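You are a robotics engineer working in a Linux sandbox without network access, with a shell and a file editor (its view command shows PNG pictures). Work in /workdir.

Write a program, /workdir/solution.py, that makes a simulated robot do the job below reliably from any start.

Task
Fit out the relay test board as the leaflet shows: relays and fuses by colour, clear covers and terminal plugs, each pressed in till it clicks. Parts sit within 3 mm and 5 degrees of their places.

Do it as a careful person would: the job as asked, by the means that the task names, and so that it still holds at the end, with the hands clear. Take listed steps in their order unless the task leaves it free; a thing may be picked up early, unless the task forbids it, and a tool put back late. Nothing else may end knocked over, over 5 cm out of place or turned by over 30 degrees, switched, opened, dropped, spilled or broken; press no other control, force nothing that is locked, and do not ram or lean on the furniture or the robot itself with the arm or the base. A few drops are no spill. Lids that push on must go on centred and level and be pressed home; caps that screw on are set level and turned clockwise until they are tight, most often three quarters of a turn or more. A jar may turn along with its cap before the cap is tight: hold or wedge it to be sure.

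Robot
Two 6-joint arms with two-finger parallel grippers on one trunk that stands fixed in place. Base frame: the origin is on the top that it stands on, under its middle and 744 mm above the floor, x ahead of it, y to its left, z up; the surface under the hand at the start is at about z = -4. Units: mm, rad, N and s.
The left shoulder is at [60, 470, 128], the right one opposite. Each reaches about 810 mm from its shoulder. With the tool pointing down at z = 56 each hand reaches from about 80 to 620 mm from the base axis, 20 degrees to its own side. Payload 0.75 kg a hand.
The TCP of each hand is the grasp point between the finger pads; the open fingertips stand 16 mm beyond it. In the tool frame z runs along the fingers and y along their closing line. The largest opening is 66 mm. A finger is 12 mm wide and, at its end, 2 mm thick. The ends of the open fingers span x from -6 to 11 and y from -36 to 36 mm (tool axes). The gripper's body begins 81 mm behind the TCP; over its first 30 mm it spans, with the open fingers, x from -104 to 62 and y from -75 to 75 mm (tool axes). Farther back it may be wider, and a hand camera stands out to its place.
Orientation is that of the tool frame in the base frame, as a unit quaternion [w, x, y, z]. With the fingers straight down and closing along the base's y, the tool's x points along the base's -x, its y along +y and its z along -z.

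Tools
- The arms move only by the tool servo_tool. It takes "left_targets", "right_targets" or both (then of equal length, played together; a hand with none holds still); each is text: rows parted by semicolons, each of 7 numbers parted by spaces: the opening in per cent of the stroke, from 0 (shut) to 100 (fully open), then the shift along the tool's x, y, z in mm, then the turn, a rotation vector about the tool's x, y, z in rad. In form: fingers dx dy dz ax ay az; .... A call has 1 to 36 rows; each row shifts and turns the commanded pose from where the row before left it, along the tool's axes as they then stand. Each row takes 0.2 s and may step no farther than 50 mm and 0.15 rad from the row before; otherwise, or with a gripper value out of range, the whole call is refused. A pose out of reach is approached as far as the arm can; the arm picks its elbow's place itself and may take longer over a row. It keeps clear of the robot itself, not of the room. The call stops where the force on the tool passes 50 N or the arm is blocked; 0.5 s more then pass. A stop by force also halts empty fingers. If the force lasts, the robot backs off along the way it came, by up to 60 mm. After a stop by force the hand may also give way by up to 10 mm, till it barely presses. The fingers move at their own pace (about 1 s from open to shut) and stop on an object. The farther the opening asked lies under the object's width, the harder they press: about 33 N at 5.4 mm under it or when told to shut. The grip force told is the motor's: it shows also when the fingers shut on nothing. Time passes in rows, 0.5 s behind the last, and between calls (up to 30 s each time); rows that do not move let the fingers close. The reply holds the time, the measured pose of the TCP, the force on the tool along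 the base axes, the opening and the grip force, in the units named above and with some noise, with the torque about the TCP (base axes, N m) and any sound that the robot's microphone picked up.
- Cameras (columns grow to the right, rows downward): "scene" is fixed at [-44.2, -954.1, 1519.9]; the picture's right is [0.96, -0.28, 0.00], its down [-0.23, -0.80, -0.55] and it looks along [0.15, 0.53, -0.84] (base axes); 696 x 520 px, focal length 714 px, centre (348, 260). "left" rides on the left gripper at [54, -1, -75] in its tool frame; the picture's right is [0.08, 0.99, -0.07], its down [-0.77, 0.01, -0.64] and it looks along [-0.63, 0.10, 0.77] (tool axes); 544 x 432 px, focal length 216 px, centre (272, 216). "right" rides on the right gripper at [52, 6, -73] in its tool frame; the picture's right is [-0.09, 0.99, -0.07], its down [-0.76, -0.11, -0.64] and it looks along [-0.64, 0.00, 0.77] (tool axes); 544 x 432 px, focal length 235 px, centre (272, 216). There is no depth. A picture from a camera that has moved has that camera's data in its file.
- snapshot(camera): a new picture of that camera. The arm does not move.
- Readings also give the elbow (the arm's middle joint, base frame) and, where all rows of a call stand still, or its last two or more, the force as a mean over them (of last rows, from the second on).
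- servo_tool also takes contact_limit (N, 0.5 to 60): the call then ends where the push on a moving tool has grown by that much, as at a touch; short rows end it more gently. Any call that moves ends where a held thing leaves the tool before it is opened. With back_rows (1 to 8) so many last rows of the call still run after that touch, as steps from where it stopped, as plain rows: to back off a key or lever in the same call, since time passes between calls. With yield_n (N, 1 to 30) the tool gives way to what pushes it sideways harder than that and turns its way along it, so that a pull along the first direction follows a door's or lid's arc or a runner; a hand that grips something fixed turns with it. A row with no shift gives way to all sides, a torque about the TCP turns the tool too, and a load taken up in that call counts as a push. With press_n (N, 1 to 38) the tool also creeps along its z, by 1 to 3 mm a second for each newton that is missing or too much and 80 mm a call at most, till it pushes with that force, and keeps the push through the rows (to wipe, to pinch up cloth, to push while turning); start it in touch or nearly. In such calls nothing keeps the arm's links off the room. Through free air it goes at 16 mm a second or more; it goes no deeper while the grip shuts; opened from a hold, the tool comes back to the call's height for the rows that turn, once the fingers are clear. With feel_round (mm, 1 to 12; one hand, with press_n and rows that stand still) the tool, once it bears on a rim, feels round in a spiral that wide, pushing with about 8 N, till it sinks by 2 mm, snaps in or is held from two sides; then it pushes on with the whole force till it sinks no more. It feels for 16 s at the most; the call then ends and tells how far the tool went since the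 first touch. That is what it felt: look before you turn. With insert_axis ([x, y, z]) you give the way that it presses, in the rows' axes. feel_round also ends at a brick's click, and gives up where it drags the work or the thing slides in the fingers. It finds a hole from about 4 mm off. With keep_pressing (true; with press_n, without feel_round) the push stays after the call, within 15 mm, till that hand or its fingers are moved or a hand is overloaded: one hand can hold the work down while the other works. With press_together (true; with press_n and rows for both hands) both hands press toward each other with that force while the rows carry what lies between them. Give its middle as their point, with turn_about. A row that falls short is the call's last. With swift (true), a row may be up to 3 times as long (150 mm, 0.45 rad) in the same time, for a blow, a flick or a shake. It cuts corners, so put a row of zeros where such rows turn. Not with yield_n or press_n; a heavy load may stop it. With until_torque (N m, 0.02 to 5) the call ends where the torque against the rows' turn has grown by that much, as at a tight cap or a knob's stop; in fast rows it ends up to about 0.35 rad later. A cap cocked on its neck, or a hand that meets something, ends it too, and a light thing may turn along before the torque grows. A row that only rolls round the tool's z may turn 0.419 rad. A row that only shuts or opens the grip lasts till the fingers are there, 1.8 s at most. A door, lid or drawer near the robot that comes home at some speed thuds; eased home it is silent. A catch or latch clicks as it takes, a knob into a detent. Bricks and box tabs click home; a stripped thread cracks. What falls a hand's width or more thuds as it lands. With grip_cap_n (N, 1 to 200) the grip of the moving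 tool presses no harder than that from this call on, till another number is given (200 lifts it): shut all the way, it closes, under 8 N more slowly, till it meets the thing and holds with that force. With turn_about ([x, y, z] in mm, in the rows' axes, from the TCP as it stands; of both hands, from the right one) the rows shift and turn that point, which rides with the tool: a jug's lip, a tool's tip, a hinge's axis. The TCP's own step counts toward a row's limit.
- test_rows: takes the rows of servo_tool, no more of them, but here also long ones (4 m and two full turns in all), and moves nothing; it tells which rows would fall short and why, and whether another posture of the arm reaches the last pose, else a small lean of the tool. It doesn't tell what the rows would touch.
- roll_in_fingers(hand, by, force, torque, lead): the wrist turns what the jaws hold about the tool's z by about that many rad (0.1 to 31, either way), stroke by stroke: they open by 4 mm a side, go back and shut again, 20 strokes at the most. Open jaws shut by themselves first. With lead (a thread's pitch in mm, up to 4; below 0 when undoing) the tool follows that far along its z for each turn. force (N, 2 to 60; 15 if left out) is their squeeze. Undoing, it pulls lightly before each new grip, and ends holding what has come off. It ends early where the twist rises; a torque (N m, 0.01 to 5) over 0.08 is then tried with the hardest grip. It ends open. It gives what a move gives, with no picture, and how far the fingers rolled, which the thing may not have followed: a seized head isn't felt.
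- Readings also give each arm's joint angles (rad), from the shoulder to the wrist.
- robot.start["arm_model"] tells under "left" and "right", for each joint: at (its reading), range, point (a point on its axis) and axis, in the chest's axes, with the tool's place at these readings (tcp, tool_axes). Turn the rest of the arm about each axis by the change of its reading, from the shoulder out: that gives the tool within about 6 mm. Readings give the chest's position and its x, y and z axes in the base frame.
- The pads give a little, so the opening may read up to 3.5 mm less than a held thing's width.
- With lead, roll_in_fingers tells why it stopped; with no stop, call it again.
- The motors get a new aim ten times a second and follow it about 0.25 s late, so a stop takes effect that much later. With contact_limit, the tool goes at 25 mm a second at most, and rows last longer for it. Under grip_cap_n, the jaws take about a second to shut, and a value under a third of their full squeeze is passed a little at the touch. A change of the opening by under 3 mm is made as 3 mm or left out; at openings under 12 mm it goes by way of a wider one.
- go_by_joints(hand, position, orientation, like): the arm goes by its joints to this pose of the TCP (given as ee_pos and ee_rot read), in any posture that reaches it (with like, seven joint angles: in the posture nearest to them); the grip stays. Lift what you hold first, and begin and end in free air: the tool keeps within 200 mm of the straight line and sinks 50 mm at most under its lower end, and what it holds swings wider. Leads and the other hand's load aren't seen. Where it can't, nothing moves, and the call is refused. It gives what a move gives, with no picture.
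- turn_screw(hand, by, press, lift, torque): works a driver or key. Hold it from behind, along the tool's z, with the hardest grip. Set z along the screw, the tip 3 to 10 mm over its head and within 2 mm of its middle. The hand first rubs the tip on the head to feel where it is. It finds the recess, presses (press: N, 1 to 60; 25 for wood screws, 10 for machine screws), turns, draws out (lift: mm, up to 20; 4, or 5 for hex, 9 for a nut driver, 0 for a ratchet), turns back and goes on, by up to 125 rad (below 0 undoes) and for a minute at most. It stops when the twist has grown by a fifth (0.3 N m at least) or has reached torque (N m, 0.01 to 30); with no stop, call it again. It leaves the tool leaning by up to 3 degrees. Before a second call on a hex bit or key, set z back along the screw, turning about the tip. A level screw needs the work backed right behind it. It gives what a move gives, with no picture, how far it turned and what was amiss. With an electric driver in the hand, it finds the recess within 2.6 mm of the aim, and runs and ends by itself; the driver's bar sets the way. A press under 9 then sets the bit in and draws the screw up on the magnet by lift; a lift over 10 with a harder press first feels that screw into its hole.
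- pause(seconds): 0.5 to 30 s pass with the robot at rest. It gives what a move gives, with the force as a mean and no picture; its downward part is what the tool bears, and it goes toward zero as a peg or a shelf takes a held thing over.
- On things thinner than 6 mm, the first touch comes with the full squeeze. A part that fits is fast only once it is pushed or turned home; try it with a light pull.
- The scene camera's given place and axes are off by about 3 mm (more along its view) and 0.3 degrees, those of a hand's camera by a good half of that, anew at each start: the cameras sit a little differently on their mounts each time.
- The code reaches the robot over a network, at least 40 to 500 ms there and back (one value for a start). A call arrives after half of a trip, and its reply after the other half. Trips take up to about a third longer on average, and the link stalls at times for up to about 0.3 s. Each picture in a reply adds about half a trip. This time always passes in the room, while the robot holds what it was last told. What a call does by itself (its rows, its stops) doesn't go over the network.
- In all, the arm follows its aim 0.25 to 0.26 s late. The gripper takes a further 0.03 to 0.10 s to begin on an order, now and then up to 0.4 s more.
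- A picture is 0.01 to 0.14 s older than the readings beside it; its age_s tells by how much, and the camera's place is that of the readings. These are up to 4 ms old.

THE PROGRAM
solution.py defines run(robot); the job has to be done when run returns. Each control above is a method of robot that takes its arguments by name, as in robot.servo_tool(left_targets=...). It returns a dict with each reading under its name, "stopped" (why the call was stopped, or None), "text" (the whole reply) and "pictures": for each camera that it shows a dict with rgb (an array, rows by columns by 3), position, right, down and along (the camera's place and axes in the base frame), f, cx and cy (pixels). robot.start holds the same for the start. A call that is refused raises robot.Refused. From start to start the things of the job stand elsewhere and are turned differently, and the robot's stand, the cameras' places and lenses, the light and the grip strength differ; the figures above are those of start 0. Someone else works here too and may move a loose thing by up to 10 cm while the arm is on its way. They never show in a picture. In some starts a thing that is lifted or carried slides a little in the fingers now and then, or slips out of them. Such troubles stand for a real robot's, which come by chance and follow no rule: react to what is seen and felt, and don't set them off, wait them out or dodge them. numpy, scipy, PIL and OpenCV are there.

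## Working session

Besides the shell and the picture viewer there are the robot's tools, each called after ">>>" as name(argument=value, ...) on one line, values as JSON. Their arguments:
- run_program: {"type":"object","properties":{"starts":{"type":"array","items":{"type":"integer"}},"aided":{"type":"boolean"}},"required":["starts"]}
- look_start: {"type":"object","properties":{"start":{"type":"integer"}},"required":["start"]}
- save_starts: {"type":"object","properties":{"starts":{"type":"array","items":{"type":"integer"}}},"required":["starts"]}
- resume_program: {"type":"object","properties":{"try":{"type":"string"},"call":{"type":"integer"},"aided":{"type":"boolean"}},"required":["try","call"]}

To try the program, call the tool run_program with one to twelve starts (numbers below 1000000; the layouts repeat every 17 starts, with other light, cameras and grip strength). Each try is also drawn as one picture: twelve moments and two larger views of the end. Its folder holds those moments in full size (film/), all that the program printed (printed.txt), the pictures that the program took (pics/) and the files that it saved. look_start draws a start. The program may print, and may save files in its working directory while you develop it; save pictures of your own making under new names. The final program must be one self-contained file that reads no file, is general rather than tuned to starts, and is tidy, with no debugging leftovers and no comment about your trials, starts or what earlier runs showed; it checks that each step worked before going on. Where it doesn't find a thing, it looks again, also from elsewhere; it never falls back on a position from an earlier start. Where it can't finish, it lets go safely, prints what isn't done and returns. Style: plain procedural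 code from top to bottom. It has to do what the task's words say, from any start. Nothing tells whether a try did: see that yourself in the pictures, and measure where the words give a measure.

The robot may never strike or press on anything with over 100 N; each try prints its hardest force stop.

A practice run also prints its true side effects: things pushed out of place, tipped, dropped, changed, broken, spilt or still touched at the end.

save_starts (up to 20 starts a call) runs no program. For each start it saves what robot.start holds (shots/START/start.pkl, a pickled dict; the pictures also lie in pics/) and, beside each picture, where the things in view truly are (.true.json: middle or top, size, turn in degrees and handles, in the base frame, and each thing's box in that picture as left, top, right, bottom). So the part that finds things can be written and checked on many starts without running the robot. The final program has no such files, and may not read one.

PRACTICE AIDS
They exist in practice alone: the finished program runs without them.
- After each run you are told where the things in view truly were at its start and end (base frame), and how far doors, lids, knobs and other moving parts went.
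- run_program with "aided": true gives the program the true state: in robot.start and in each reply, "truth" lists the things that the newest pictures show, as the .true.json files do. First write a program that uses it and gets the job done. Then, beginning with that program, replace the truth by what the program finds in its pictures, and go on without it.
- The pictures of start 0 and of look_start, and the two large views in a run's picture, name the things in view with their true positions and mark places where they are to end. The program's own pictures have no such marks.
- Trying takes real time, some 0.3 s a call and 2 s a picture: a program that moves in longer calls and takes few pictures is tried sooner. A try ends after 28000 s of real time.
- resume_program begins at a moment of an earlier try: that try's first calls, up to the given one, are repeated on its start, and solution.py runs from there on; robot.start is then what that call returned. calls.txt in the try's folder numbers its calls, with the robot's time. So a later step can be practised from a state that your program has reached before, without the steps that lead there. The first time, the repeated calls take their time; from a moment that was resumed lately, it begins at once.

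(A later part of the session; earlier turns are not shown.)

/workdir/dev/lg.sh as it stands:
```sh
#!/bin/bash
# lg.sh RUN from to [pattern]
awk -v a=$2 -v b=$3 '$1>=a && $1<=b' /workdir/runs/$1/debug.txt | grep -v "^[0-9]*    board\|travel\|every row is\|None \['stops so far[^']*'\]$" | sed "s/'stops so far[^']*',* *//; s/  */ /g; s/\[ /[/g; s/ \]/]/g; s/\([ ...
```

```bash
cd /workdir
for s in 22 25 26 30 33 41 27 28 29; do python dev/st.py 019_start$s | sed 's/ *i(-|[^)]*)/ i-/g' | cut -c1-170 | head -$([ $s -gt 26 -a $s -lt 30 ] && echo 9 || echo 14); done
```

```text
019_start22 br1 br4 
114 yr2: i P1r0,12 n0.07 LOST L1 i(1.05 y-17 t0|rel 224 -324 14 y-18 t0) 
yr2 
159 yr3: i(1.09 y-17 t0|rel 224 -324 14 y-18 t0) P0r0,0 ..snap 
187 cc1: i P3r0,22 ......STOP 
235 cc4: P3r0,22 SLID ...snap 
cc1 cc2 
330 cc3: i P1r0,0 DROP[293,-322,82] LOST L0 L1 i(1.56 y-152 t1|cov 289 -316 14 y-153 t0) 
356 cc3: i(1.54 y27 t1|cov 289 -316 14 y-153 t0) P1r0,0 ...snap 
387 bf3: i P0l0,0 SLID ....snap 
rf4 rf2 rf1 gp4 gp3 gp2 gp1 
019_start25 br4 br1 yr3 
130 yr2: i P1l0,12 DROP[249,148,80] LOST L2 i(1.23 y121 t0|rel 253 158 16 y121 t0) 
156 yr2: i(1.23 y121 t0|rel 253 158 16 y121 t0) P2l180,0 ..snap 
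cc4 cc3 cc2 cc1 bf3 rf1 rf2 rf4 
403 gp1: i P0r0,0 DROP[273,30,120] LOST L0 L0 
gp1 gp2 
481 gp3: i P0r0,0 ...snap L0x15 L1 i(1.00 y-113 t103|plu 229 69 27 y-7 t0) 
568 gp4: i(0.88 y172 t176|plu 229 69 27 y-7 t0) P145l0,135>rest n0.29 n0.29 g0/25 LOST L0x9 L1 i- L0x7 

019_start26 br4 br1 yr3 
132 yr2: i P0l0,0 DROP[293,204,115] LOST L1 i(1.05 y161 t96|rel 292 248 16 y-18 t97) 
157 yr2: i(1.05 y161 t96|rel 292 248 16 y-18 t97) P117l90,45>rest LOST L1 i(1.06 y161 t96|rel 292 248 16 y-18 t97) 
180 yr2: i(1.04 y161 t96|rel 292 248 16 y-18 t97) P117l90,45>rest LOST L1 i(1.04 y161 t97|rel 292 248 16 y-18 t97) 
203 yr2: i(1.07 y161 t96|rel 292 248 16 y-18 t97) P117l90,45>rest LOST L1 i(1.05 y161 t96|rel 292 248 16 y-18 t97) 
226 yr2: i(1.07 y161 t96|rel 292 248 16 y-18 t97) P117l90,45>rest LOST L1 i(1.04 y161 t96|rel 292 248 16 y-18 t97) 
249 yr2: i(1.05 y161 t97|rel 292 248 16 y-18 t97) P116l90,45>rest LOST L1 i(1.06 y161 t96|rel 292 248 16 y-18 t97) 
272 yr2: i(1.04 y162 t96|rel 292 248 16 y-18 t97) P117l90,45>rest LOST L1 i(1.06 y161 t96|rel 292 248 16 y-18 t97) 
295 yr2: i(1.05 y161 t96|rel 292 248 16 y-18 t97) P116l90,45>rest LOST L1 i(1.05 y163 t96|rel 292 247 16 y-17 t97) 
318 yr2: i(1.04 y162 t96|rel 292 247 16 y-17 t97) P116l90,45>rest LOST L1 i(1.04 y163 t96|rel 298 248 16 y-17 t97) 
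341 yr2: i(1.05 y163 t96|rel 298 248 16 y-17 t97) P125l90,45>rest LOST L1 i(1.05 y161 t96|rel 306 248 16 y-19 t97) 
364 yr2: i(1.03 y161 t96|rel 306 248 16 y-19 t97) P131l90,45>rest LOST L1 i(1.05 y161 t97|rel 311 246 16 y-19 t97) 
387 yr2: i(1.06 y161 t97|rel 311 246 16 y-19 t97) P126l90,45>rest LOST L1 i(1.05 y161 t96|rel 315 245 16 y-18 t97) 
cc4 
019_start30 
52 br4: i P2r0,-12 n0.06 LOST L2 i(0.98 y-107 t0|rel 105 316 19 y-107 t0) 
72 br4: i(0.98 y-106 t0|rel 105 316 19 y-107 t0) P11l90,32 ....BIAS ..snap 
br1 br1 
142 yr3: i P0l0,0 ..STOP 
yr2 
205 cc4: i P7r180,32 SLID .....snap 
cc3 cc2 cc1 bf3 rf1 
380 rf2: i P0r0,0 DROP[383,-370,86] LOST L3 i(0.71 y-60 t107|fus 356 -271 16 y9 t0) 
rf2 
430 rf4: i P0r0,0 SLID ......... 
475 rf4: i(1.12 y42 t100|fus 89 -112 1 y48 t88) P37l0,90>rest STOP LOST L0 L1 i(1.49 y-171 t76|fus 98 -102 1 y-153 t88) 
509 rf4: i(1.45 y25 t73|fus 98 -102 1 y-153 t88) P10r0,45 SLID .SLID .SLID .SLID ....snap 
gp1 gp2 gp3 gp4 
019_start33 br4 br1 
104 yr3: i P2l180,0 DROP[175,216,46] SLID ...snap 
yr2 cc4 cc3 cc2 cc1 bf3 rf1 rf2 rf4 gp1 
412 gp2: i P0r0,0 DROP[254,-118,110] LOST L0 L1 i- 
gp2 
474 gp3: i P0r0,0 ....snap L0 L2 i- i- L0x4 L1 i- L0x9 L3 i(0.87 y-75 t119|rel 291 -62 40 y13 t1) 
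586 gp4: i- L2 i- i- L4 i- i(0.93 y-7 t94|rel 291 -62 40 y13 t1) 
627 gp4: i- L0 L1 i- L0 L1 i- L0x4 L1 i- L0 L1 i(0.85 y127 t7|plu 103 -179 5 y-54 t90) 
694 gp4: i(1.16 y63 t88|plu 103 -179 5 y-54 t90) P88r0,45>rest n0.17 LOST L0 L1 i- L0 L3 i- i(0.97 y-159 t169|rel 291 -62 40 y13 t1) 
740 gp4: i- L0 L1 i- L0 L2 i(0.93 y-161 t168|rel 291 -62 40 y13 t1) 
770 gp4: i- L2 i- i(0.99 y-158 t144|rel 291 -62 40 y13 t1) 
793 gp4: i(0.96 y-164 t98|rel 291 -62 40 y13 t1) P328r270,-135>rest n0.12 LOST L1 i- L2 i- i- L0 L2 i- i- L0x4 L1 i- L0 L1 i- L0x6 

019_start41 
52 br1: i P0r0,0 DROP[378,-315,273] thud LOST L2 i- i(0.82 y-136 t95|rel 412 -355 10 y39 t95) 
84 br1: i P2r0,-12 ..SLID ....snap 
122 br4: i(0.84 y-133 t95|rel 412 -355 10 y39 t95) P54r0,45>rest 
152 br4: i(1.05 y179 t0|rel 344 -306 18 y179 t0) P0r0,0 ...snap 
yr2 yr3 cc1 cc2 cc3 cc4 bf3 
403 rf4: i P13l0,45 DROP[256,268,51] LOST L1 i(1.10 y10 t95|fus 205 266 4 y-174 t96) 
426 rf4: i P13l0,45 ............. 
478 rf4: i(1.01 y9 t14|fus 242 320 15 y-177 t0) P12l180,45 SLID .SLID ...snap 
rf2 
538 rf1: i(1.13 y10 t96|fus 204 270 4 y-176 t95) P25l180,-45 SLID ...snap 
gp4 gp3 gp2 gp1 
019_start27 
52 br4: i P7r0,32 DROP[280,64,112] LOST L2 i(0.95 y-131 t86|rel 282 63 12 y-161 t90) 
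br4 
117 br1: i(0.90 y-162 t87|rel 282 63 12 y-161 t90) P48l270,90>rest 
144 br1: i(0.93 y179 t92|rel 407 50 11 y0 t97) P24r90,-45 LOST L1 i(0.97 y179 t96|rel 407 50 11 y0 t97) 
170 br1: i(0.95 y178 t92|rel 407 50 11 y0 t97) P24r90,-45 LOST L3 i(0.95 y179 t95|rel 407 50 11 y0 t97) 
196 br1: i(0.95 y179 t92|rel 407 50 11 y0 t97) P24r90,-45 LOST L1 i(0.98 y178 t92|rel 407 50 11 y0 t97) 
222 br1: i(1.04 y6 t92|rel 407 50 11 y0 t97) P87l0,-90>rest n0.29 LOST L1 i(1.05 y6 t94|rel 413 47 11 y-3 t97) 
255 br1: i(1.04 y31 t95|rel 413 47 11 y-3 t97) P18r0,-45 LOST L2 i(1.01 y176 t95|rel 413 47 11 y-3 t97) 
019_start28 
52 br4: i P11l90,32 n0.04 LOST L1 i(0.77 y137 t0|rel 238 188 22 y161 t0) 
72 br4: i(1.14 y161 t0|rel 238 188 22 y161 t0) P11l90,32 DROP[224,176,109] thud LOST L0 L1 i(1.08 y14 t94|rel 263 158 18 y-165 t95) 
103 br4: i P12r180,45 LOST L1 i(1.00 y63 t0|rel 198 241 22 y64 t0) 
128 br4: i(1.04 y63 t0|rel 198 241 22 y64 t0) P12r180,45 g29/26 LOST L1 i(1.00 y65 t0|rel 199 242 22 y65 t0) 
156 br4: i(0.83 y63 t0|rel 199 242 22 y65 t0) P12r180,45 g29/26 LOST L1 i(1.00 y64 t0|rel 199 243 22 y64 t0) 
184 br4: i(0.84 y62 t0|rel 199 243 22 y64 t0) P12r180,45 ..snap 
214 br1: i(1.06 y15 t94|rel 263 158 18 y-165 t95) P128l0,45>rest LOST L1 i(1.06 y16 t94|rel 263 155 18 y-165 t95) 
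244 br1: i(1.11 y17 t94|rel 263 155 18 y-165 t95) P126l0,45>rest LOST L0 L1 i(1.10 y17 t94|rel 264 150 18 y-165 t95) 
019_start29 br4 
78 br1: i P0l0,0 DROP[237,268,93] LOST L2 i(1.04 y175 t97|rel 237 234 12 y-5 t97) 
103 br1: i(1.01 y175 t97|rel 237 234 12 y-5 t97) P85l90,-135>rest 
133 br1: i(0.92 y5 t94|rel 133 257 8 y-3 t97) P27l180,45 n0.10 LOST L1 i(0.90 y177 t96|rel 133 257 8 y-3 t97) 
155 br1: i(0.88 y177 t97|rel 133 257 8 y-3 t97) P44l90,-45>rest LOST L1 i(0.89 y177 t96|rel 133 257 8 y-3 t97) 
177 br1: i(0.90 y177 t96|rel 133 257 8 y-3 t97) P44l90,-45>rest LOST L1 i(0.91 y9 t96|rel 133 257 8 y-3 t97) 
199 br1: i(0.91 y177 t97|rel 133 257 8 y-3 t97) P44l90,-45>rest STOP LOST L2 i(0.91 y177 t97|rel 133 257 8 y-3 t97) 
221 br1: i(0.90 y177 t96|rel 133 257 8 y-3 t97) P44l90,-45>rest LOST L2 i(0.90 y177 t96|rel 133 257 8 y-3 t97) 
243 br1: i(0.90 y174 t94|rel 133 257 8 y-3 t97) P39r270,45 n0.11 LOST L2 i(0.92 y177 t96|rel 133 257 8 y-3 t97) 
```

```bash
cd /workdir
f() { dev/lg.sh $1 $2 $3 | grep -v "fall short" | sed 's/ held \[[^]]*\]//' | cut -c1-105; }; f 019_start19 84 112; echo; f 019_start30 436 470;  echo; f 019_start41 436 460; echo; f 019_start28 108 142 | grep "near\|down\|grip"
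```

```text
85 near 0.58 1.16 [1.4 -0.7 1.3 -0.2 -0.3 0.2] [-1.3 0.8 0.3] T:rel 329 369 19 y-104 t0
86 down [-0.4 -0.2 -0.4] [1.6 -0.7 4.4]
87 grip 19.0 22.49
89 held 0.48 [0.4 -0.1 -0.1 -0.2 0 0.1] T:rel 330 370 81 y-104 t0
92 gauge [-1.6 -0.5 12.9 0.2 0.6 0.5] q 0.46 F 3.3 T:rel 305 91 50 y-9 t1
94 gauge [-0.2 -1.1 5.3 -0.3 -0.6 -0.3] q 0.43 F 9.2 T:rel 306 90 42 y-9 t2
95 press 9 [0.7 -1.5 23.7] [-1 -0.8 4.2] False 19.0
96 press 16 [-5.2 7.6 27.1] [-0.7 -0.5 3.8] False 19.0
98 gauge [-0.3 -1.3 4.3 -0.7 -0.4 -0.7] q 0.41 F 2.1 T:rel 306 90 41 y-10 t2
98 BIAS [0.6 -0.1 -1.3]
100 gauge [-1.4 -1.1 9 -0.7 -0.4 -0.7] q 0.4 F -7.0 T:rel 306 90 45 y-10 t1
102 gauge [-0.9 -0.8 6.6 -0.1 0 -0.4] q 0.39 F 5.1 T:rel 307 90 42 y-10 t1
105 gauge [-0.9 -1.1 5.9 -0.3 0.1 -0.1] q 0.39 F 11.9 T:rel 307 90 41 y-9 t1
108 gauge [-0.9 -1.2 5.7 -0.3 0.1 0] q 0.38 F 11.0 T:rel 306 90 41 y-9 t1
108 BIAS [0.7 -0.1 -1.5]
110 gauge [0.6 0.3 9.5 -0.2 -0.1 0.2] q 0.4 F -6.1 T:rel 308 91 45 y-9 t1
112 gauge [-0.9 0.3 7.1 -0.5 2 -0.6] q 0.41 F 9.3 T:rel 307 91 42 y-10 t1

438 near 0.34 0.87 [-4.2 0 -2.3 0.3 1 0.2] [3.2 -0.6 1.8] T:fus 323 -352 4 y-1 t88
439 down [-0.7 0 0.3] [0.9 1.3 5.2]
440 grip 25.7 26.82
442 SLID 0.16 0.26 [-6.1 -0.1 7.3 -0.2 -15.8 0.5]
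442 held 0.43 [-6.4 -0.1 7.2 -0.2 -15.9 0.5] T:fus 323 -353 65 y-1 t88
445 gauge [0.2 -0.8 15.1 0.3 -1 0] q 0.41 F -0.9 T:fus 212 -111 56 y12 t105
447 gauge [-0.3 -0.5 3.9 -0.5 0 0.3] q 0.39 F 1.2 T:fus 212 -110 46 y12 t106
448 press 9 [0.3 1.7 4.3] [-0.3 -1.1 -7.3] False 25.7
450 gauge [-2 -2.3 -6.9 -0.8 1 0.6] q 0.37 F -2.8 T:fus 211 -112 35 y12 t107
452 gauge [-1.9 -2.3 11.3 -1.3 0.8 0.7] q 0.35 F -6.0 T:fus 211 -112 53 y12 t107
454 gauge [0.4 -1.4 4.6 -0.2 0 0] q 0.33 F -1.3 T:fus 212 -111 47 y12 t106
456 press 9 [1.1 1.2 3.9] [-1 -2.2 -7.5] False 25.7
458 gauge [-2.1 -1.3 -6.9 0 0.6 -0.1] q 0.31 F -2.2 T:fus 210 -111 35 y12 t106
460 gauge [-1.5 -1 11.2 -0.3 0.6 0.3] q 0.3 F -6.5 T:fus 211 -111 54 y12 t107
462 gauge [0.5 -0.5 4.2 -0.4 0.1 -0.1] q 0.28 F 2.7 T:fus 213 -110 46 y11 t106
464 press 9 [-0.5 1.5 4.6] [-1.2 -1.5 -6.6] False 25.7
466 gauge [-2.4 -1.5 -7.4 -0.3 1.4 -0.1] q 0.27 F -3.6 T:fus 210 -111 34 y11 t107

436 grip 27.4 28.31
438 held 0.43 [0.2 0 -0.8 -0.3 -0.3 0.4] T:fus 242 320 75 y-178 t1
442 gauge [-1.3 0.9 15.5 -0.3 -0.2 0] q 0.41 F 3.1 T:fus 249 -120 45 y0 t0
444 gauge [-0.1 1.1 10.9 0.2 -2.1 0.1] q 0.39 F -0.3 T:fus 249 -120 40 y0 t3
447 gauge [-4 1.7 13.4 0.7 2.2 -0.2] q 0.37 F -2.7 T:fus 249 -121 44 y0 t5
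449 gauge [0.6 2.2 21.4 1 0.5 0] q 0.37 F -3.3 T:fus 245 -121 52 y0 t7
451 gauge [3.4 -2 14.8 0.4 -3.9 0.4] q 0.39 F -3.0 T:fus 245 -117 44 y0 t7
453 gauge [-4.3 -3.5 11.7 -1.3 4.7 -0.6] q 0.37 F 6.7 T:fus 249 -116 41 y0 t3
455 gauge [4.5 0.5 15.1 -0.2 -4.6 0.2] q 0.45 F -0.2 T:fus 244 -120 44 y0 t8
457 gauge [-4.2 -0.4 13.8 0 4.3 -0.1] q 0.43 F -3.2 T:fus 249 -119 44 y0 t3
459 gauge [0.9 1.3 14.6 0.5 0.1 -0.2] q 0.4 F -4.7 T:fus 245 -120 44 y0 t7

114 near 0.6 1.08 [-1.1 0.7 0.4 0.3 0.2 -0.1] [0.7 0.4 0.6] T:rel 198 241 22 y64 t0
115 down [0.7 1.6 1.7] [0.6 2.8 3.5]
116 down [0 3 7.3] [1 22.7 -4.6]
141 near 0.57 1.08 [-1.9 0.8 -0.2 0.1 0.4 0] [1.2 -2 -0.6] T:rel 198 241 22 y64 t0
142 down [0.5 -1.5 -1] [0.4 -2.7 3.4]
```

```bash
cd /workdir && ls && wc -l src/*
```

```text
dev
pics
runs
shots
solution.py
src
start0
tmp
   78 src/a_geometry.py
  136 src/b_shapes.py
  212 src/c_arm.py
  271 src/d_vision.py
  100 src/e_board.py
  196 src/f_parts.py
  253 src/g_plan.py
  375 src/h_work.py
  101 src/i_run.py
 1722 total
```

```bash
cd /workdir && cat src/a_geometry.py src/b_shapes.py src/c_arm.py
```

```text
"""Fits out the relay test board: relays, covers, fuses and terminal plugs."""
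import re
from functools import lru_cache
from itertools import product

import cv2
import numpy as np
from scipy.optimize import least_squares
from scipy.spatial import ConvexHull
from scipy.spatial.transform import Rotation


# ---------------------------------------------------------------- poses (4 x 4, mm)

def unit(v):
    return v / np.maximum(np.linalg.norm(v, axis=-1, keepdims=True), 1e-9)


def rotation(vector):
    return cv2.Rodrigues(np.asarray(vector, float))[0]


def turn_of(matrix):
    return Rotation.from_matrix(matrix[:3, :3]).as_rotvec()


def frame(place=(0, 0, 0), axes=None):
    pose = np.eye(4)
    pose[:3, 3] = place
    if axes is not None:
        pose[:3, :3] = axes[:3, :3]
    return pose


def about(axis, degrees):
    return frame(axes=rotation(np.eye(3)["xyz".index(axis)] * np.radians(degrees)))


def up(height):
    return frame((0, 0, height))


def inverse(pose):
    return frame(-pose[:3, :3].T @ pose[:3, 3], pose[:3, :3].T)


def carry(pose, points):
    return np.asarray(points, float) @ pose[:3, :3].T + pose[:3, 3]


def nudged(pose, step):
    """The pose shifted by step[:3] and turned about its own origin by step[3:]."""
    return frame(pose[:3, 3] + step[:3], rotation(step[3:]) @ pose[:3, :3])


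def gap(pose, goal):
    """The step that nudges pose into goal."""
    return np.r_[goal[:3, 3] - pose[:3, 3], turn_of(goal[:3, :3] @ pose[:3, :3].T)]


def heading(pose):
    return np.degrees(np.arctan2(pose[1, 0], pose[0, 0]))


def tilt(pose):
    return np.degrees(np.arccos(np.clip(pose[2, 2], -1, 1)))


def wrapped(degrees, period=360):
    return (degrees + period / 2) % period - period / 2


def spread(shift, degrees, axes=np.eye(3)):
    """How firmly a pose is known (its inverse covariance), from its standard deviations along these axes."""
    both = np.kron(np.eye(2), axes[:3, :3])
    return both / np.r_[np.ones(3) * shift, np.radians(np.ones(3) * degrees)] ** 2 @ both.T


# ---------------------------------------------------------------- shapes
# A shape is a list of convex faces (corners, paint). Its x points to the board's back,
# its y to the left and its z up. All shapes share one size factor, which is measured.

PAINT = {
    "black": (0.2, 0.2, 0.21), "slot": (0.07, 0.07, 0.07), "iron": (0.43, 0.45, 0.47),
    "metal": (0.8, 0.8, 0.82), "white": (1.0, 1.0, 0.97), "cream": (1.0, 0.98, 0.92),
    "copper": (0.58, 0.35, 0.21), "blue": (0.19, 0.33, 0.72), "yellow": (0.74, 0.62, 0.18),
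    "red": (0.8, 0.25, 0.2), "green": (0.29, 0.65, 0.39), "laminate": (0.14, 0.48, 0.28),
    "clear": (0.8, 0.72, 0.5), "finger": (0.15, 0.15, 0.15)}
PAINTS = list(PAINT)
CHANNELS = 54.4 * np.array([1.5, 0.5, -0.5, -1.5])


def prism(outline, z0, z1, paint):
    """An upright prism over an anticlockwise outline: its sides, then its top and bottom."""
    low, high = [np.c_[outline, np.full(len(outline), z)] for z in (z0, z1)]
    sides = [(np.array([low[i - 1], low[i], high[i], high[i - 1]]), paint) for i in range(len(low))]
    return sides + [(high, paint), (low[::-1], paint)]


def loft(one, other, paint):
    """The solid between two outlines in space."""
    middle = np.vstack([one, other]).mean(0)
    faces = [one, other]
    for i in range(len(one)):
        faces += [np.array([one[i - 1], one[i], other[i]]), np.array([one[i - 1], other[i], other[i - 1]])]
    return [(f if np.cross(f[1] - f[0], f[2] - f[0]) @ (f[0] - middle) > 0 else f[::-1], paint) for f in faces]


def oblong(x0, x1, half, y=0):
    return np.array([(x0, y - half), (x1, y - half), (x1, y + half), (x0, y + half)], float)


def circle(x, y, radius, corners=20):
    angle = np.arange(corners) * 2 * np.pi / corners
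    return np.c_[x + radius * np.cos(angle), y + radius * np.sin(angle)]


def box(x0, x1, half, z0, z1, paint, y=0):
    return prism(oblong(x0, x1, half, y), z0, z1, paint)


def top_mark(outline, z, paint):
    return [(np.c_[outline, np.full(len(outline), z + 0.05)], paint)]


def front_mark(x, half, z0, z1, paint, y=0):
    corners = [(y + half, z0), (y - half, z0), (y - half, z1), (y + half, z1)]
    return [(np.c_[np.full(4, x - 0.05), corners], paint)]


def label_faces(kind, y, colour):
    """The colour label on the front of a relay socket or a fuse holder."""
    x, z0, z1 = (17.48, 1.56, 8.72) if kind == "relay" else (-11.76, 2.65, 9.94)
    return front_mark(x, 10.31, z0, z1, colour, y)


def board_faces():
    faces = box(-69.4, 69.4, 116.7, -16.1, -3.6, "metal") + top_mark(oblong(-65.14, 65.14, 112.53), -0.05, "laminate")
    for x, y in oblong(-60.11, 60.11, 107.43):
        faces += top_mark(circle(x, y, 2.52, 10), 0.6, "metal")
    for y in CHANNELS:
        faces += box(17.48, 59.75, 18.16, 0, 11.15, "black", y) + box(-11.76, 0.35, 16.61, 0, 13.47, "black", y)
        faces += top_mark(oblong(-7.85, -3.34, 13.31, y), 13.47, "slot")
        faces += box(-48.45, -47.47, 13.51, 0, 10.76, "green", y) + box(-35.58, -33.12, 13.43, 0, 16.26, "green", y)
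        for side, x in ((1, 26.71), (-1, 42.78)):
            faces += top_mark(oblong(x, x + 4.04, 11.26, y), 11.15, "slot")
            faces += box(-47.47, -35.58, 0.49, 0, 10.76, "green", y + side * 13.02)
            stroke = oblong(-3.4, 3.4, 0.92) @ [[1, 0.73 * side], [0, 1]]
            faces += top_mark(stroke + (-57.96, y + 2.86), 0.05, "white")
    return faces


def relay_faces(colour):
    faces = box(-17.04, 17.04, 14, 6.5, 12.29, "black") + front_mark(-17.04, 10.36, 8.62, 11.02, "metal")
    for z0, z1 in ((12.29, 13.64), (35.46, 37.03)):
        faces += prism(circle(-3.92, 0, 12.14), z0, z1, "cream")
    for z0, z1, paint in ((13.64, 17.3, "copper"), (17.3, 31.49, colour), (31.49, 35.46, "copper")):
        faces += prism(circle(-3.92, 0, 11.05), z0, z1, paint)[:-2]
    faces += box(-7.6, 10.52, 7.87, 37.03, 39.2, "iron") + box(9.15, 10.52, 8.64, 12.29, 37.03, "black")
    faces += box(11.83, 13, 9.94, 12.29, 36.67, "black")
    for y in (-7.74, 0, 7.74):
        faces += box(13.16, 14.06, 2.05, 12.29, 39.83, "copper", y)
    return faces


def cover_faces(colour):
    return box(-19.5, 19.5, 16.5, 0, 39.3, colour)


def fuse_faces(colour):
    faces = box(-3.96, 3.96, 13.93, 12.19, 29.4, colour) + box(-4.6, 4.6, 14.07, 29.4, 31.86, colour)
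    for side in (-1, 1):
        digit = front_mark(-3.96, 1.97, 19.52, 23.35, "white", 2.39 * side)
        faces += digit + [(corners * (-1, -1, 1), paint) for corners, paint in digit]
        faces += top_mark(oblong(-0.97, 0.97, 1.37, 11.38 * side), 32.06, "metal")
        faces += box(-0.6, 0.6, 4.15, 0.74, 12.19, "metal", 8.06 * side)
    return faces


def plug_faces(colour):
    faces = box(-8.1, 8.1, 11.53, 8.44, 26.09, colour) + box(-1.5, 7.41, 10.58, 1.32, 8.44, colour)
    for y in (-7.7, 0, 7.7):
        faces += top_mark(circle(0.82, y, 2.94, 12), 26.09, "black") + top_mark(circle(0.82, y, 1.81, 12), 26.14, "metal")
        faces += front_mark(-8.1, 2.47, 11.79, 17.34, "black", y)
    return faces


def blade_faces(width):
    """The fingers' tapering ends, in the tool's frame."""
    tip = np.array([(7.7, 0, 15.9), (-2.1, 0, 15.9), (-2.1, 1.7, 15.9), (7.7, 1.7, 15.9)])
    root = np.array([(15.2, 4.5, -34), (-20.3, 5.05, -34), (-20.3, 24, -34), (17.5, 24, -34)])
    ends = np.array([tip, root]) + (0, width / 2, 0)
    return loft(*ends, "finger") + loft(*ends * (1, -1, 1), "finger")


def knuckle_faces(width):
    outline = np.array([(16, -33), (25, -42), (27.5, -52), (23, -80), (-19, -80), (-25, -56), (-17.7, -33)])
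    ends = np.array([np.insert(outline, 1, y + width / 2, 1) for y in (4.3, 24)])
    return loft(*ends, "finger") + loft(*ends * (1, -1, 1), "finger")


def mesh(faces, size=1.0):
    """The arrays that drawing and fitting need: corners, planes, colours and edges."""
    corners = np.vstack([face for face, _ in faces]) * size
    counts = np.array([len(face) for face, _ in faces])
    first = np.cumsum(counts) - counts
    normals = unit(np.cross(corners[first + 1] - corners[first], corners[first + 2] - corners[first]))
    following = np.arange(len(corners)) + 1
    following[first + counts - 1] = first
    return {"corners": corners, "first": first, "counts": counts, "normals": normals, "size": size,
            "following": following, "owner": np.repeat(np.arange(len(faces)), counts),
            "paint": np.array([PAINTS.index(paint) for _, paint in faces])}


# ---------------------------------------------------------------- the arms
# "joints" are the readings. The true angles differ from them by "error", which is measured
# on the board. "aim" is where the command would bring the joints, sagging, if they had no
# friction; with it, each trails its aim by its "play".

JOINTS = [0, 1, 3, 4, 5, 6]
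PLAY = np.array([[2.1, 1, 4, 2, 3.3, 2.5], [0, 14.5, 5, 0, 0, 0]]) / 1000
SAG = np.array([0, -25, -15, -24, -20, 0]) / 1000
STIFFNESS = np.array([300, 230, 330, 130, 130, 100]) * 1000.0
STROKE = 66.0
TIP = np.array([2.8, 0, 16])
DOWN = frame(axes=np.diag([-1.0, 1.0, -1.0]))


def forward(arm, angles):
    """The tool's pose at these joint angles, its Jacobian and the joints' places."""
    chain, axes, points = np.eye(4), [], []
    for axis, point, angle in zip(arm["axes"], arm["points"], angles - arm["zero"]):
        axes.append(chain[:3, :3] @ axis)
        points.append(carry(chain, point))
        turn = rotation(axis * angle)
        chain = chain @ frame(point - turn @ point, turn)
    pose = chain @ arm["tool"]
    return pose, np.vstack([np.cross(axes, pose[:3, 3] - points).T, np.transpose(axes)]), points


def levers(arm, joints):
    return forward(arm, joints)[1][2] / 500


def play(arm, joints):
    return PLAY[0] + PLAY[1] * np.abs(levers(arm, joints))


def command_for(arm, aim):
    return forward(arm, aim - SAG * levers(arm, aim))[0]


def bend(arm, joints, error):
    """How far the true angles lie from the readings: an offset, and a flex that grows with the lever."""
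    return error[:6] + error[6:] * levers(arm, joints)


def true_pose(arm, joints, error):
    return forward(arm, joints + bend(arm, joints, error))[0]


def posture(arm, goal, margin=0.08):
    """The joint readings at which the tool truly stands at the goal, or None if it can't."""
    angles = arm["zero"].copy()
    now, then = [pose[:3, 3] - 200 * pose[:3, 2] - arm["points"][1] for pose in (arm["tool"], goal)]
    if np.linalg.norm(then) > 615:
        return None
    angles[0] += arm["axes"][0, 2] * np.arctan2(now[0] * then[1] - now[1] * then[0], now[:2] @ then[:2])
    pose, jacobian, _ = forward(arm, angles)
    angles[5] += gap(pose, goal)[3:] @ jacobian[3:, 5]
    for _ in range(16):
        pose, jacobian, _ = forward(arm, angles)
        step = np.linalg.lstsq(jacobian, gap(pose, goal), rcond=None)[0]
        angles += step / max(1, np.abs(step).max() / 0.5)
        if np.abs(step).max() < 1e-3:
            joints = wrapped(angles - bend(arm, angles, arm["error"]), 2 * np.pi)
            room = np.r_[joints - arm["range"][:, 0], arm["range"][:, 1] - joints, joints[[2, 4]] - 0.3]
            return joints if room.min() > margin else None
    return None


def take_readings(arm, reply):
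    side = arm["side"]
    arm["joints"] = np.array(reply[side + "_joint angles"])[JOINTS]
    arm["pose"] = true_pose(arm, arm["joints"], arm["error"])
    arm["width"] = reply[side + "_width"]
    arm["force"] = np.array(reply[side + "_wrist_force"])


def arm_of(robot, side):
    model = robot.start["arm_model"][side]
    chest = np.array(robot.start["chest position"])
    arm = {"robot": robot, "side": side, "sign": 1 if side == "left" else -1,
           "zero": np.array(model["at"])[JOINTS], "range": np.array(model["range"])[JOINTS],
           "axes": unit(np.array(model["axis"])[JOINTS]), "points": np.array(model["point"])[JOINTS] + chest,
           "tool": frame(model["tcp"] + chest, Rotation.from_matrix(np.transpose(model["tool_axes"])).as_matrix()),
           "opening": STROKE, "error": np.zeros(12), "doubt": 1.0, "clicked": False, "sounds": [], "sightings": []}
    take_readings(arm, robot.start)
    arm["aim"] = arm["joints"]
    return arm


def rows_for(arm, aims):
    commands = [command_for(arm, aim) for aim in [arm["aim"], *aims]]
    steps = [inverse(before) @ after for before, after in zip(commands, commands[1:])]
    rows = [np.r_[100 * arm["opening"] / STROKE, step[:3, 3], turn_of(step)] for step in steps]
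    return {arm["side"] + "_targets": "; ".join(" ".join("%.6f" % value for value in row) for row in rows)}


def send(arm, aims, free=False):
    """Commands these aims, one row each; false if the arm didn't get through them.

    After a move through free air, the readings correct the idea of where the aim lies.
    """
    for first in range(0, len(aims), 36):
        expected = arm["joints"]
        for aim in aims[first:first + 36]:
            expected = np.clip(expected, aim - play(arm, aim), aim + play(arm, aim))
        try:
            reply = arm["robot"].servo_tool(**rows_for(arm, aims[first:first + 36]))
        except arm["robot"].Refused as refusal:
            debug("REFUSED", refusal)
            return False
        take_readings(arm, reply)
        for sound in re.findall("snap|click|pop", " ".join(re.findall("heard.*", reply["text"]))):
            arm["clicked"] = sound != "pop"
            arm["sounds"].append(1 if arm["clicked"] else -1)
        if reply["stopped"] or "out of reach" in reply["text"]:
            arm["aim"], arm["doubt"] = arm["joints"], 1.0
            return False
        arm["aim"] = aim
        if free:
            arm["aim"] = aim + arm["doubt"] * (arm["joints"] - expected)
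            arm["doubt"] = max(arm["doubt"] / (1 + arm["doubt"]), 0.25)
    return True


def clears_body(arm, pose):
    """Asks the robot whether the arm can come down to this pose without meeting the robot itself."""
    aims = [posture(arm, up(height) @ pose, 0.01) for height in (30, -5)]
    if any(aim is None for aim in aims):
        return False
    rows = rows_for(arm, list(np.linspace(arm["aim"], aims[0], 5)[1:]) + aims[1:])
    return not re.search(r"fall short: row [\d, ]*5", arm["robot"].test_rows(**rows)["text"])


def in_rows(arm, aims):
    """The aims, with others put between them where a step is too long for one row."""
    rows = [arm["aim"]]
    for aim in aims:
        step = gap(forward(arm, rows[-1])[0], forward(arm, aim)[0])
        count = int(max(np.linalg.norm(step[:3]) / 42, np.linalg.norm(step[3:]) / 0.13)) + 1
        rows += list(np.linspace(rows[-1], aim, count + 1)[1:])
    return rows[1:]


def led(arm, path):
    """The aims that take the joints along a path of readings: each leads its joint by the play."""
    aims, before = [], arm["joints"]
    lead = np.clip((arm["aim"] - before) / play(arm, before), -1, 1)
    for joints in path:
        moves = np.abs(joints - before) > 0.0009
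        lead = np.where(moves, np.sign(joints - before), lead)
        aims = aims or [before + 0.8 * lead * play(arm, before)]
        before = np.where(moves, joints, before)
        aims.append(before + lead * play(arm, before))
    return in_rows(arm, aims)


def straight(arm, goal, stride):
    """The joint readings along a straight line to the goal, as far as they are within reach."""
    step = gap(arm["pose"], goal)
    count = int(max(np.linalg.norm(step[:3]) / stride, np.linalg.norm(step[3:]) / 0.08)) + 1
    path = [posture(arm, nudged(arm["pose"], step * (i + 1) / count), 0.01) for i in range(count)]
    return [joints for joints in path if joints is not None and np.abs(joints - arm["joints"]).max() < 2] or [arm["joints"]]


def swing(arm, start, goal):
    """The joint readings from one posture to another, in steps that fit into rows."""
    poses = [forward(arm, start + (goal - start) * i / 8)[0] for i in range(9)]
    steps = np.array([gap(a, b) for a, b in zip(poses, poses[1:])]).reshape(8, 2, 3)
    count = int(8 * np.max(np.linalg.norm(steps, axis=2) / (28, 0.1))) + 1
    return [start + (goal - start) * part for part in np.r_[0.3 / count, (np.arange(count) + 0.7) / count, 1]]


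def glide(arm, goal, stride=12.0, free=True):
    return send(arm, led(arm, straight(arm, goal, stride)), free)


def grip(arm, opening):
    arm["opening"] = float(np.clip(opening, 0, STROKE))
    return send(arm, [arm["aim"]] * 2)


def press(arm, goal, newtons):
    """Aims at the goal, and so much beyond it that the fingertips push straight down with this force."""
    aim = led(arm, straight(arm, goal, 50))[-1]
    push = np.array([0, 0, -newtons])
    aim = aim + forward(arm, aim)[1].T @ np.r_[push, np.cross(goal[:3, :3] @ TIP, push)] / STIFFNESS
    return send(arm, in_rows(arm, list(np.linspace(arm["aim"], aim, 6)[1:]) + [aim]))


def relax(arm):
    return send(arm, in_rows(arm, np.linspace(arm["aim"], arm["joints"], 4)[1:]))


def bear_down(arm, home, most):
    """Presses towards a pose, harder step by step, till it clicks, the fingers slide past it or the force is reached."""
    for newtons in range(9, most + 14, 7):
        if arm["clicked"] or not press(arm, home, newtons):
            break
        debug("press", newtons, arm["force"], gap(home, arm["pose"])[:3], arm["clicked"], arm["width"])
        if arm["force"][2] > most or arm["pose"][2, 3] < home[2, 3] - 3:
            break
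    relax(arm)


def wiggle(arm, radius):
    """Circles the fingertips by the wrist, so that a part resting on a rim finds its way in."""
    aims = []
    for step in range(1, 17):
        lean = np.array([0, 0, 0, np.cos(step * np.pi / 4), np.sin(step * np.pi / 4), 0])
        aims.append(arm["aim"] + lean * (PLAY[0] + radius / 225 * min(step / 8, 1)))
    return send(arm, aims + [arm["aim"]])
```

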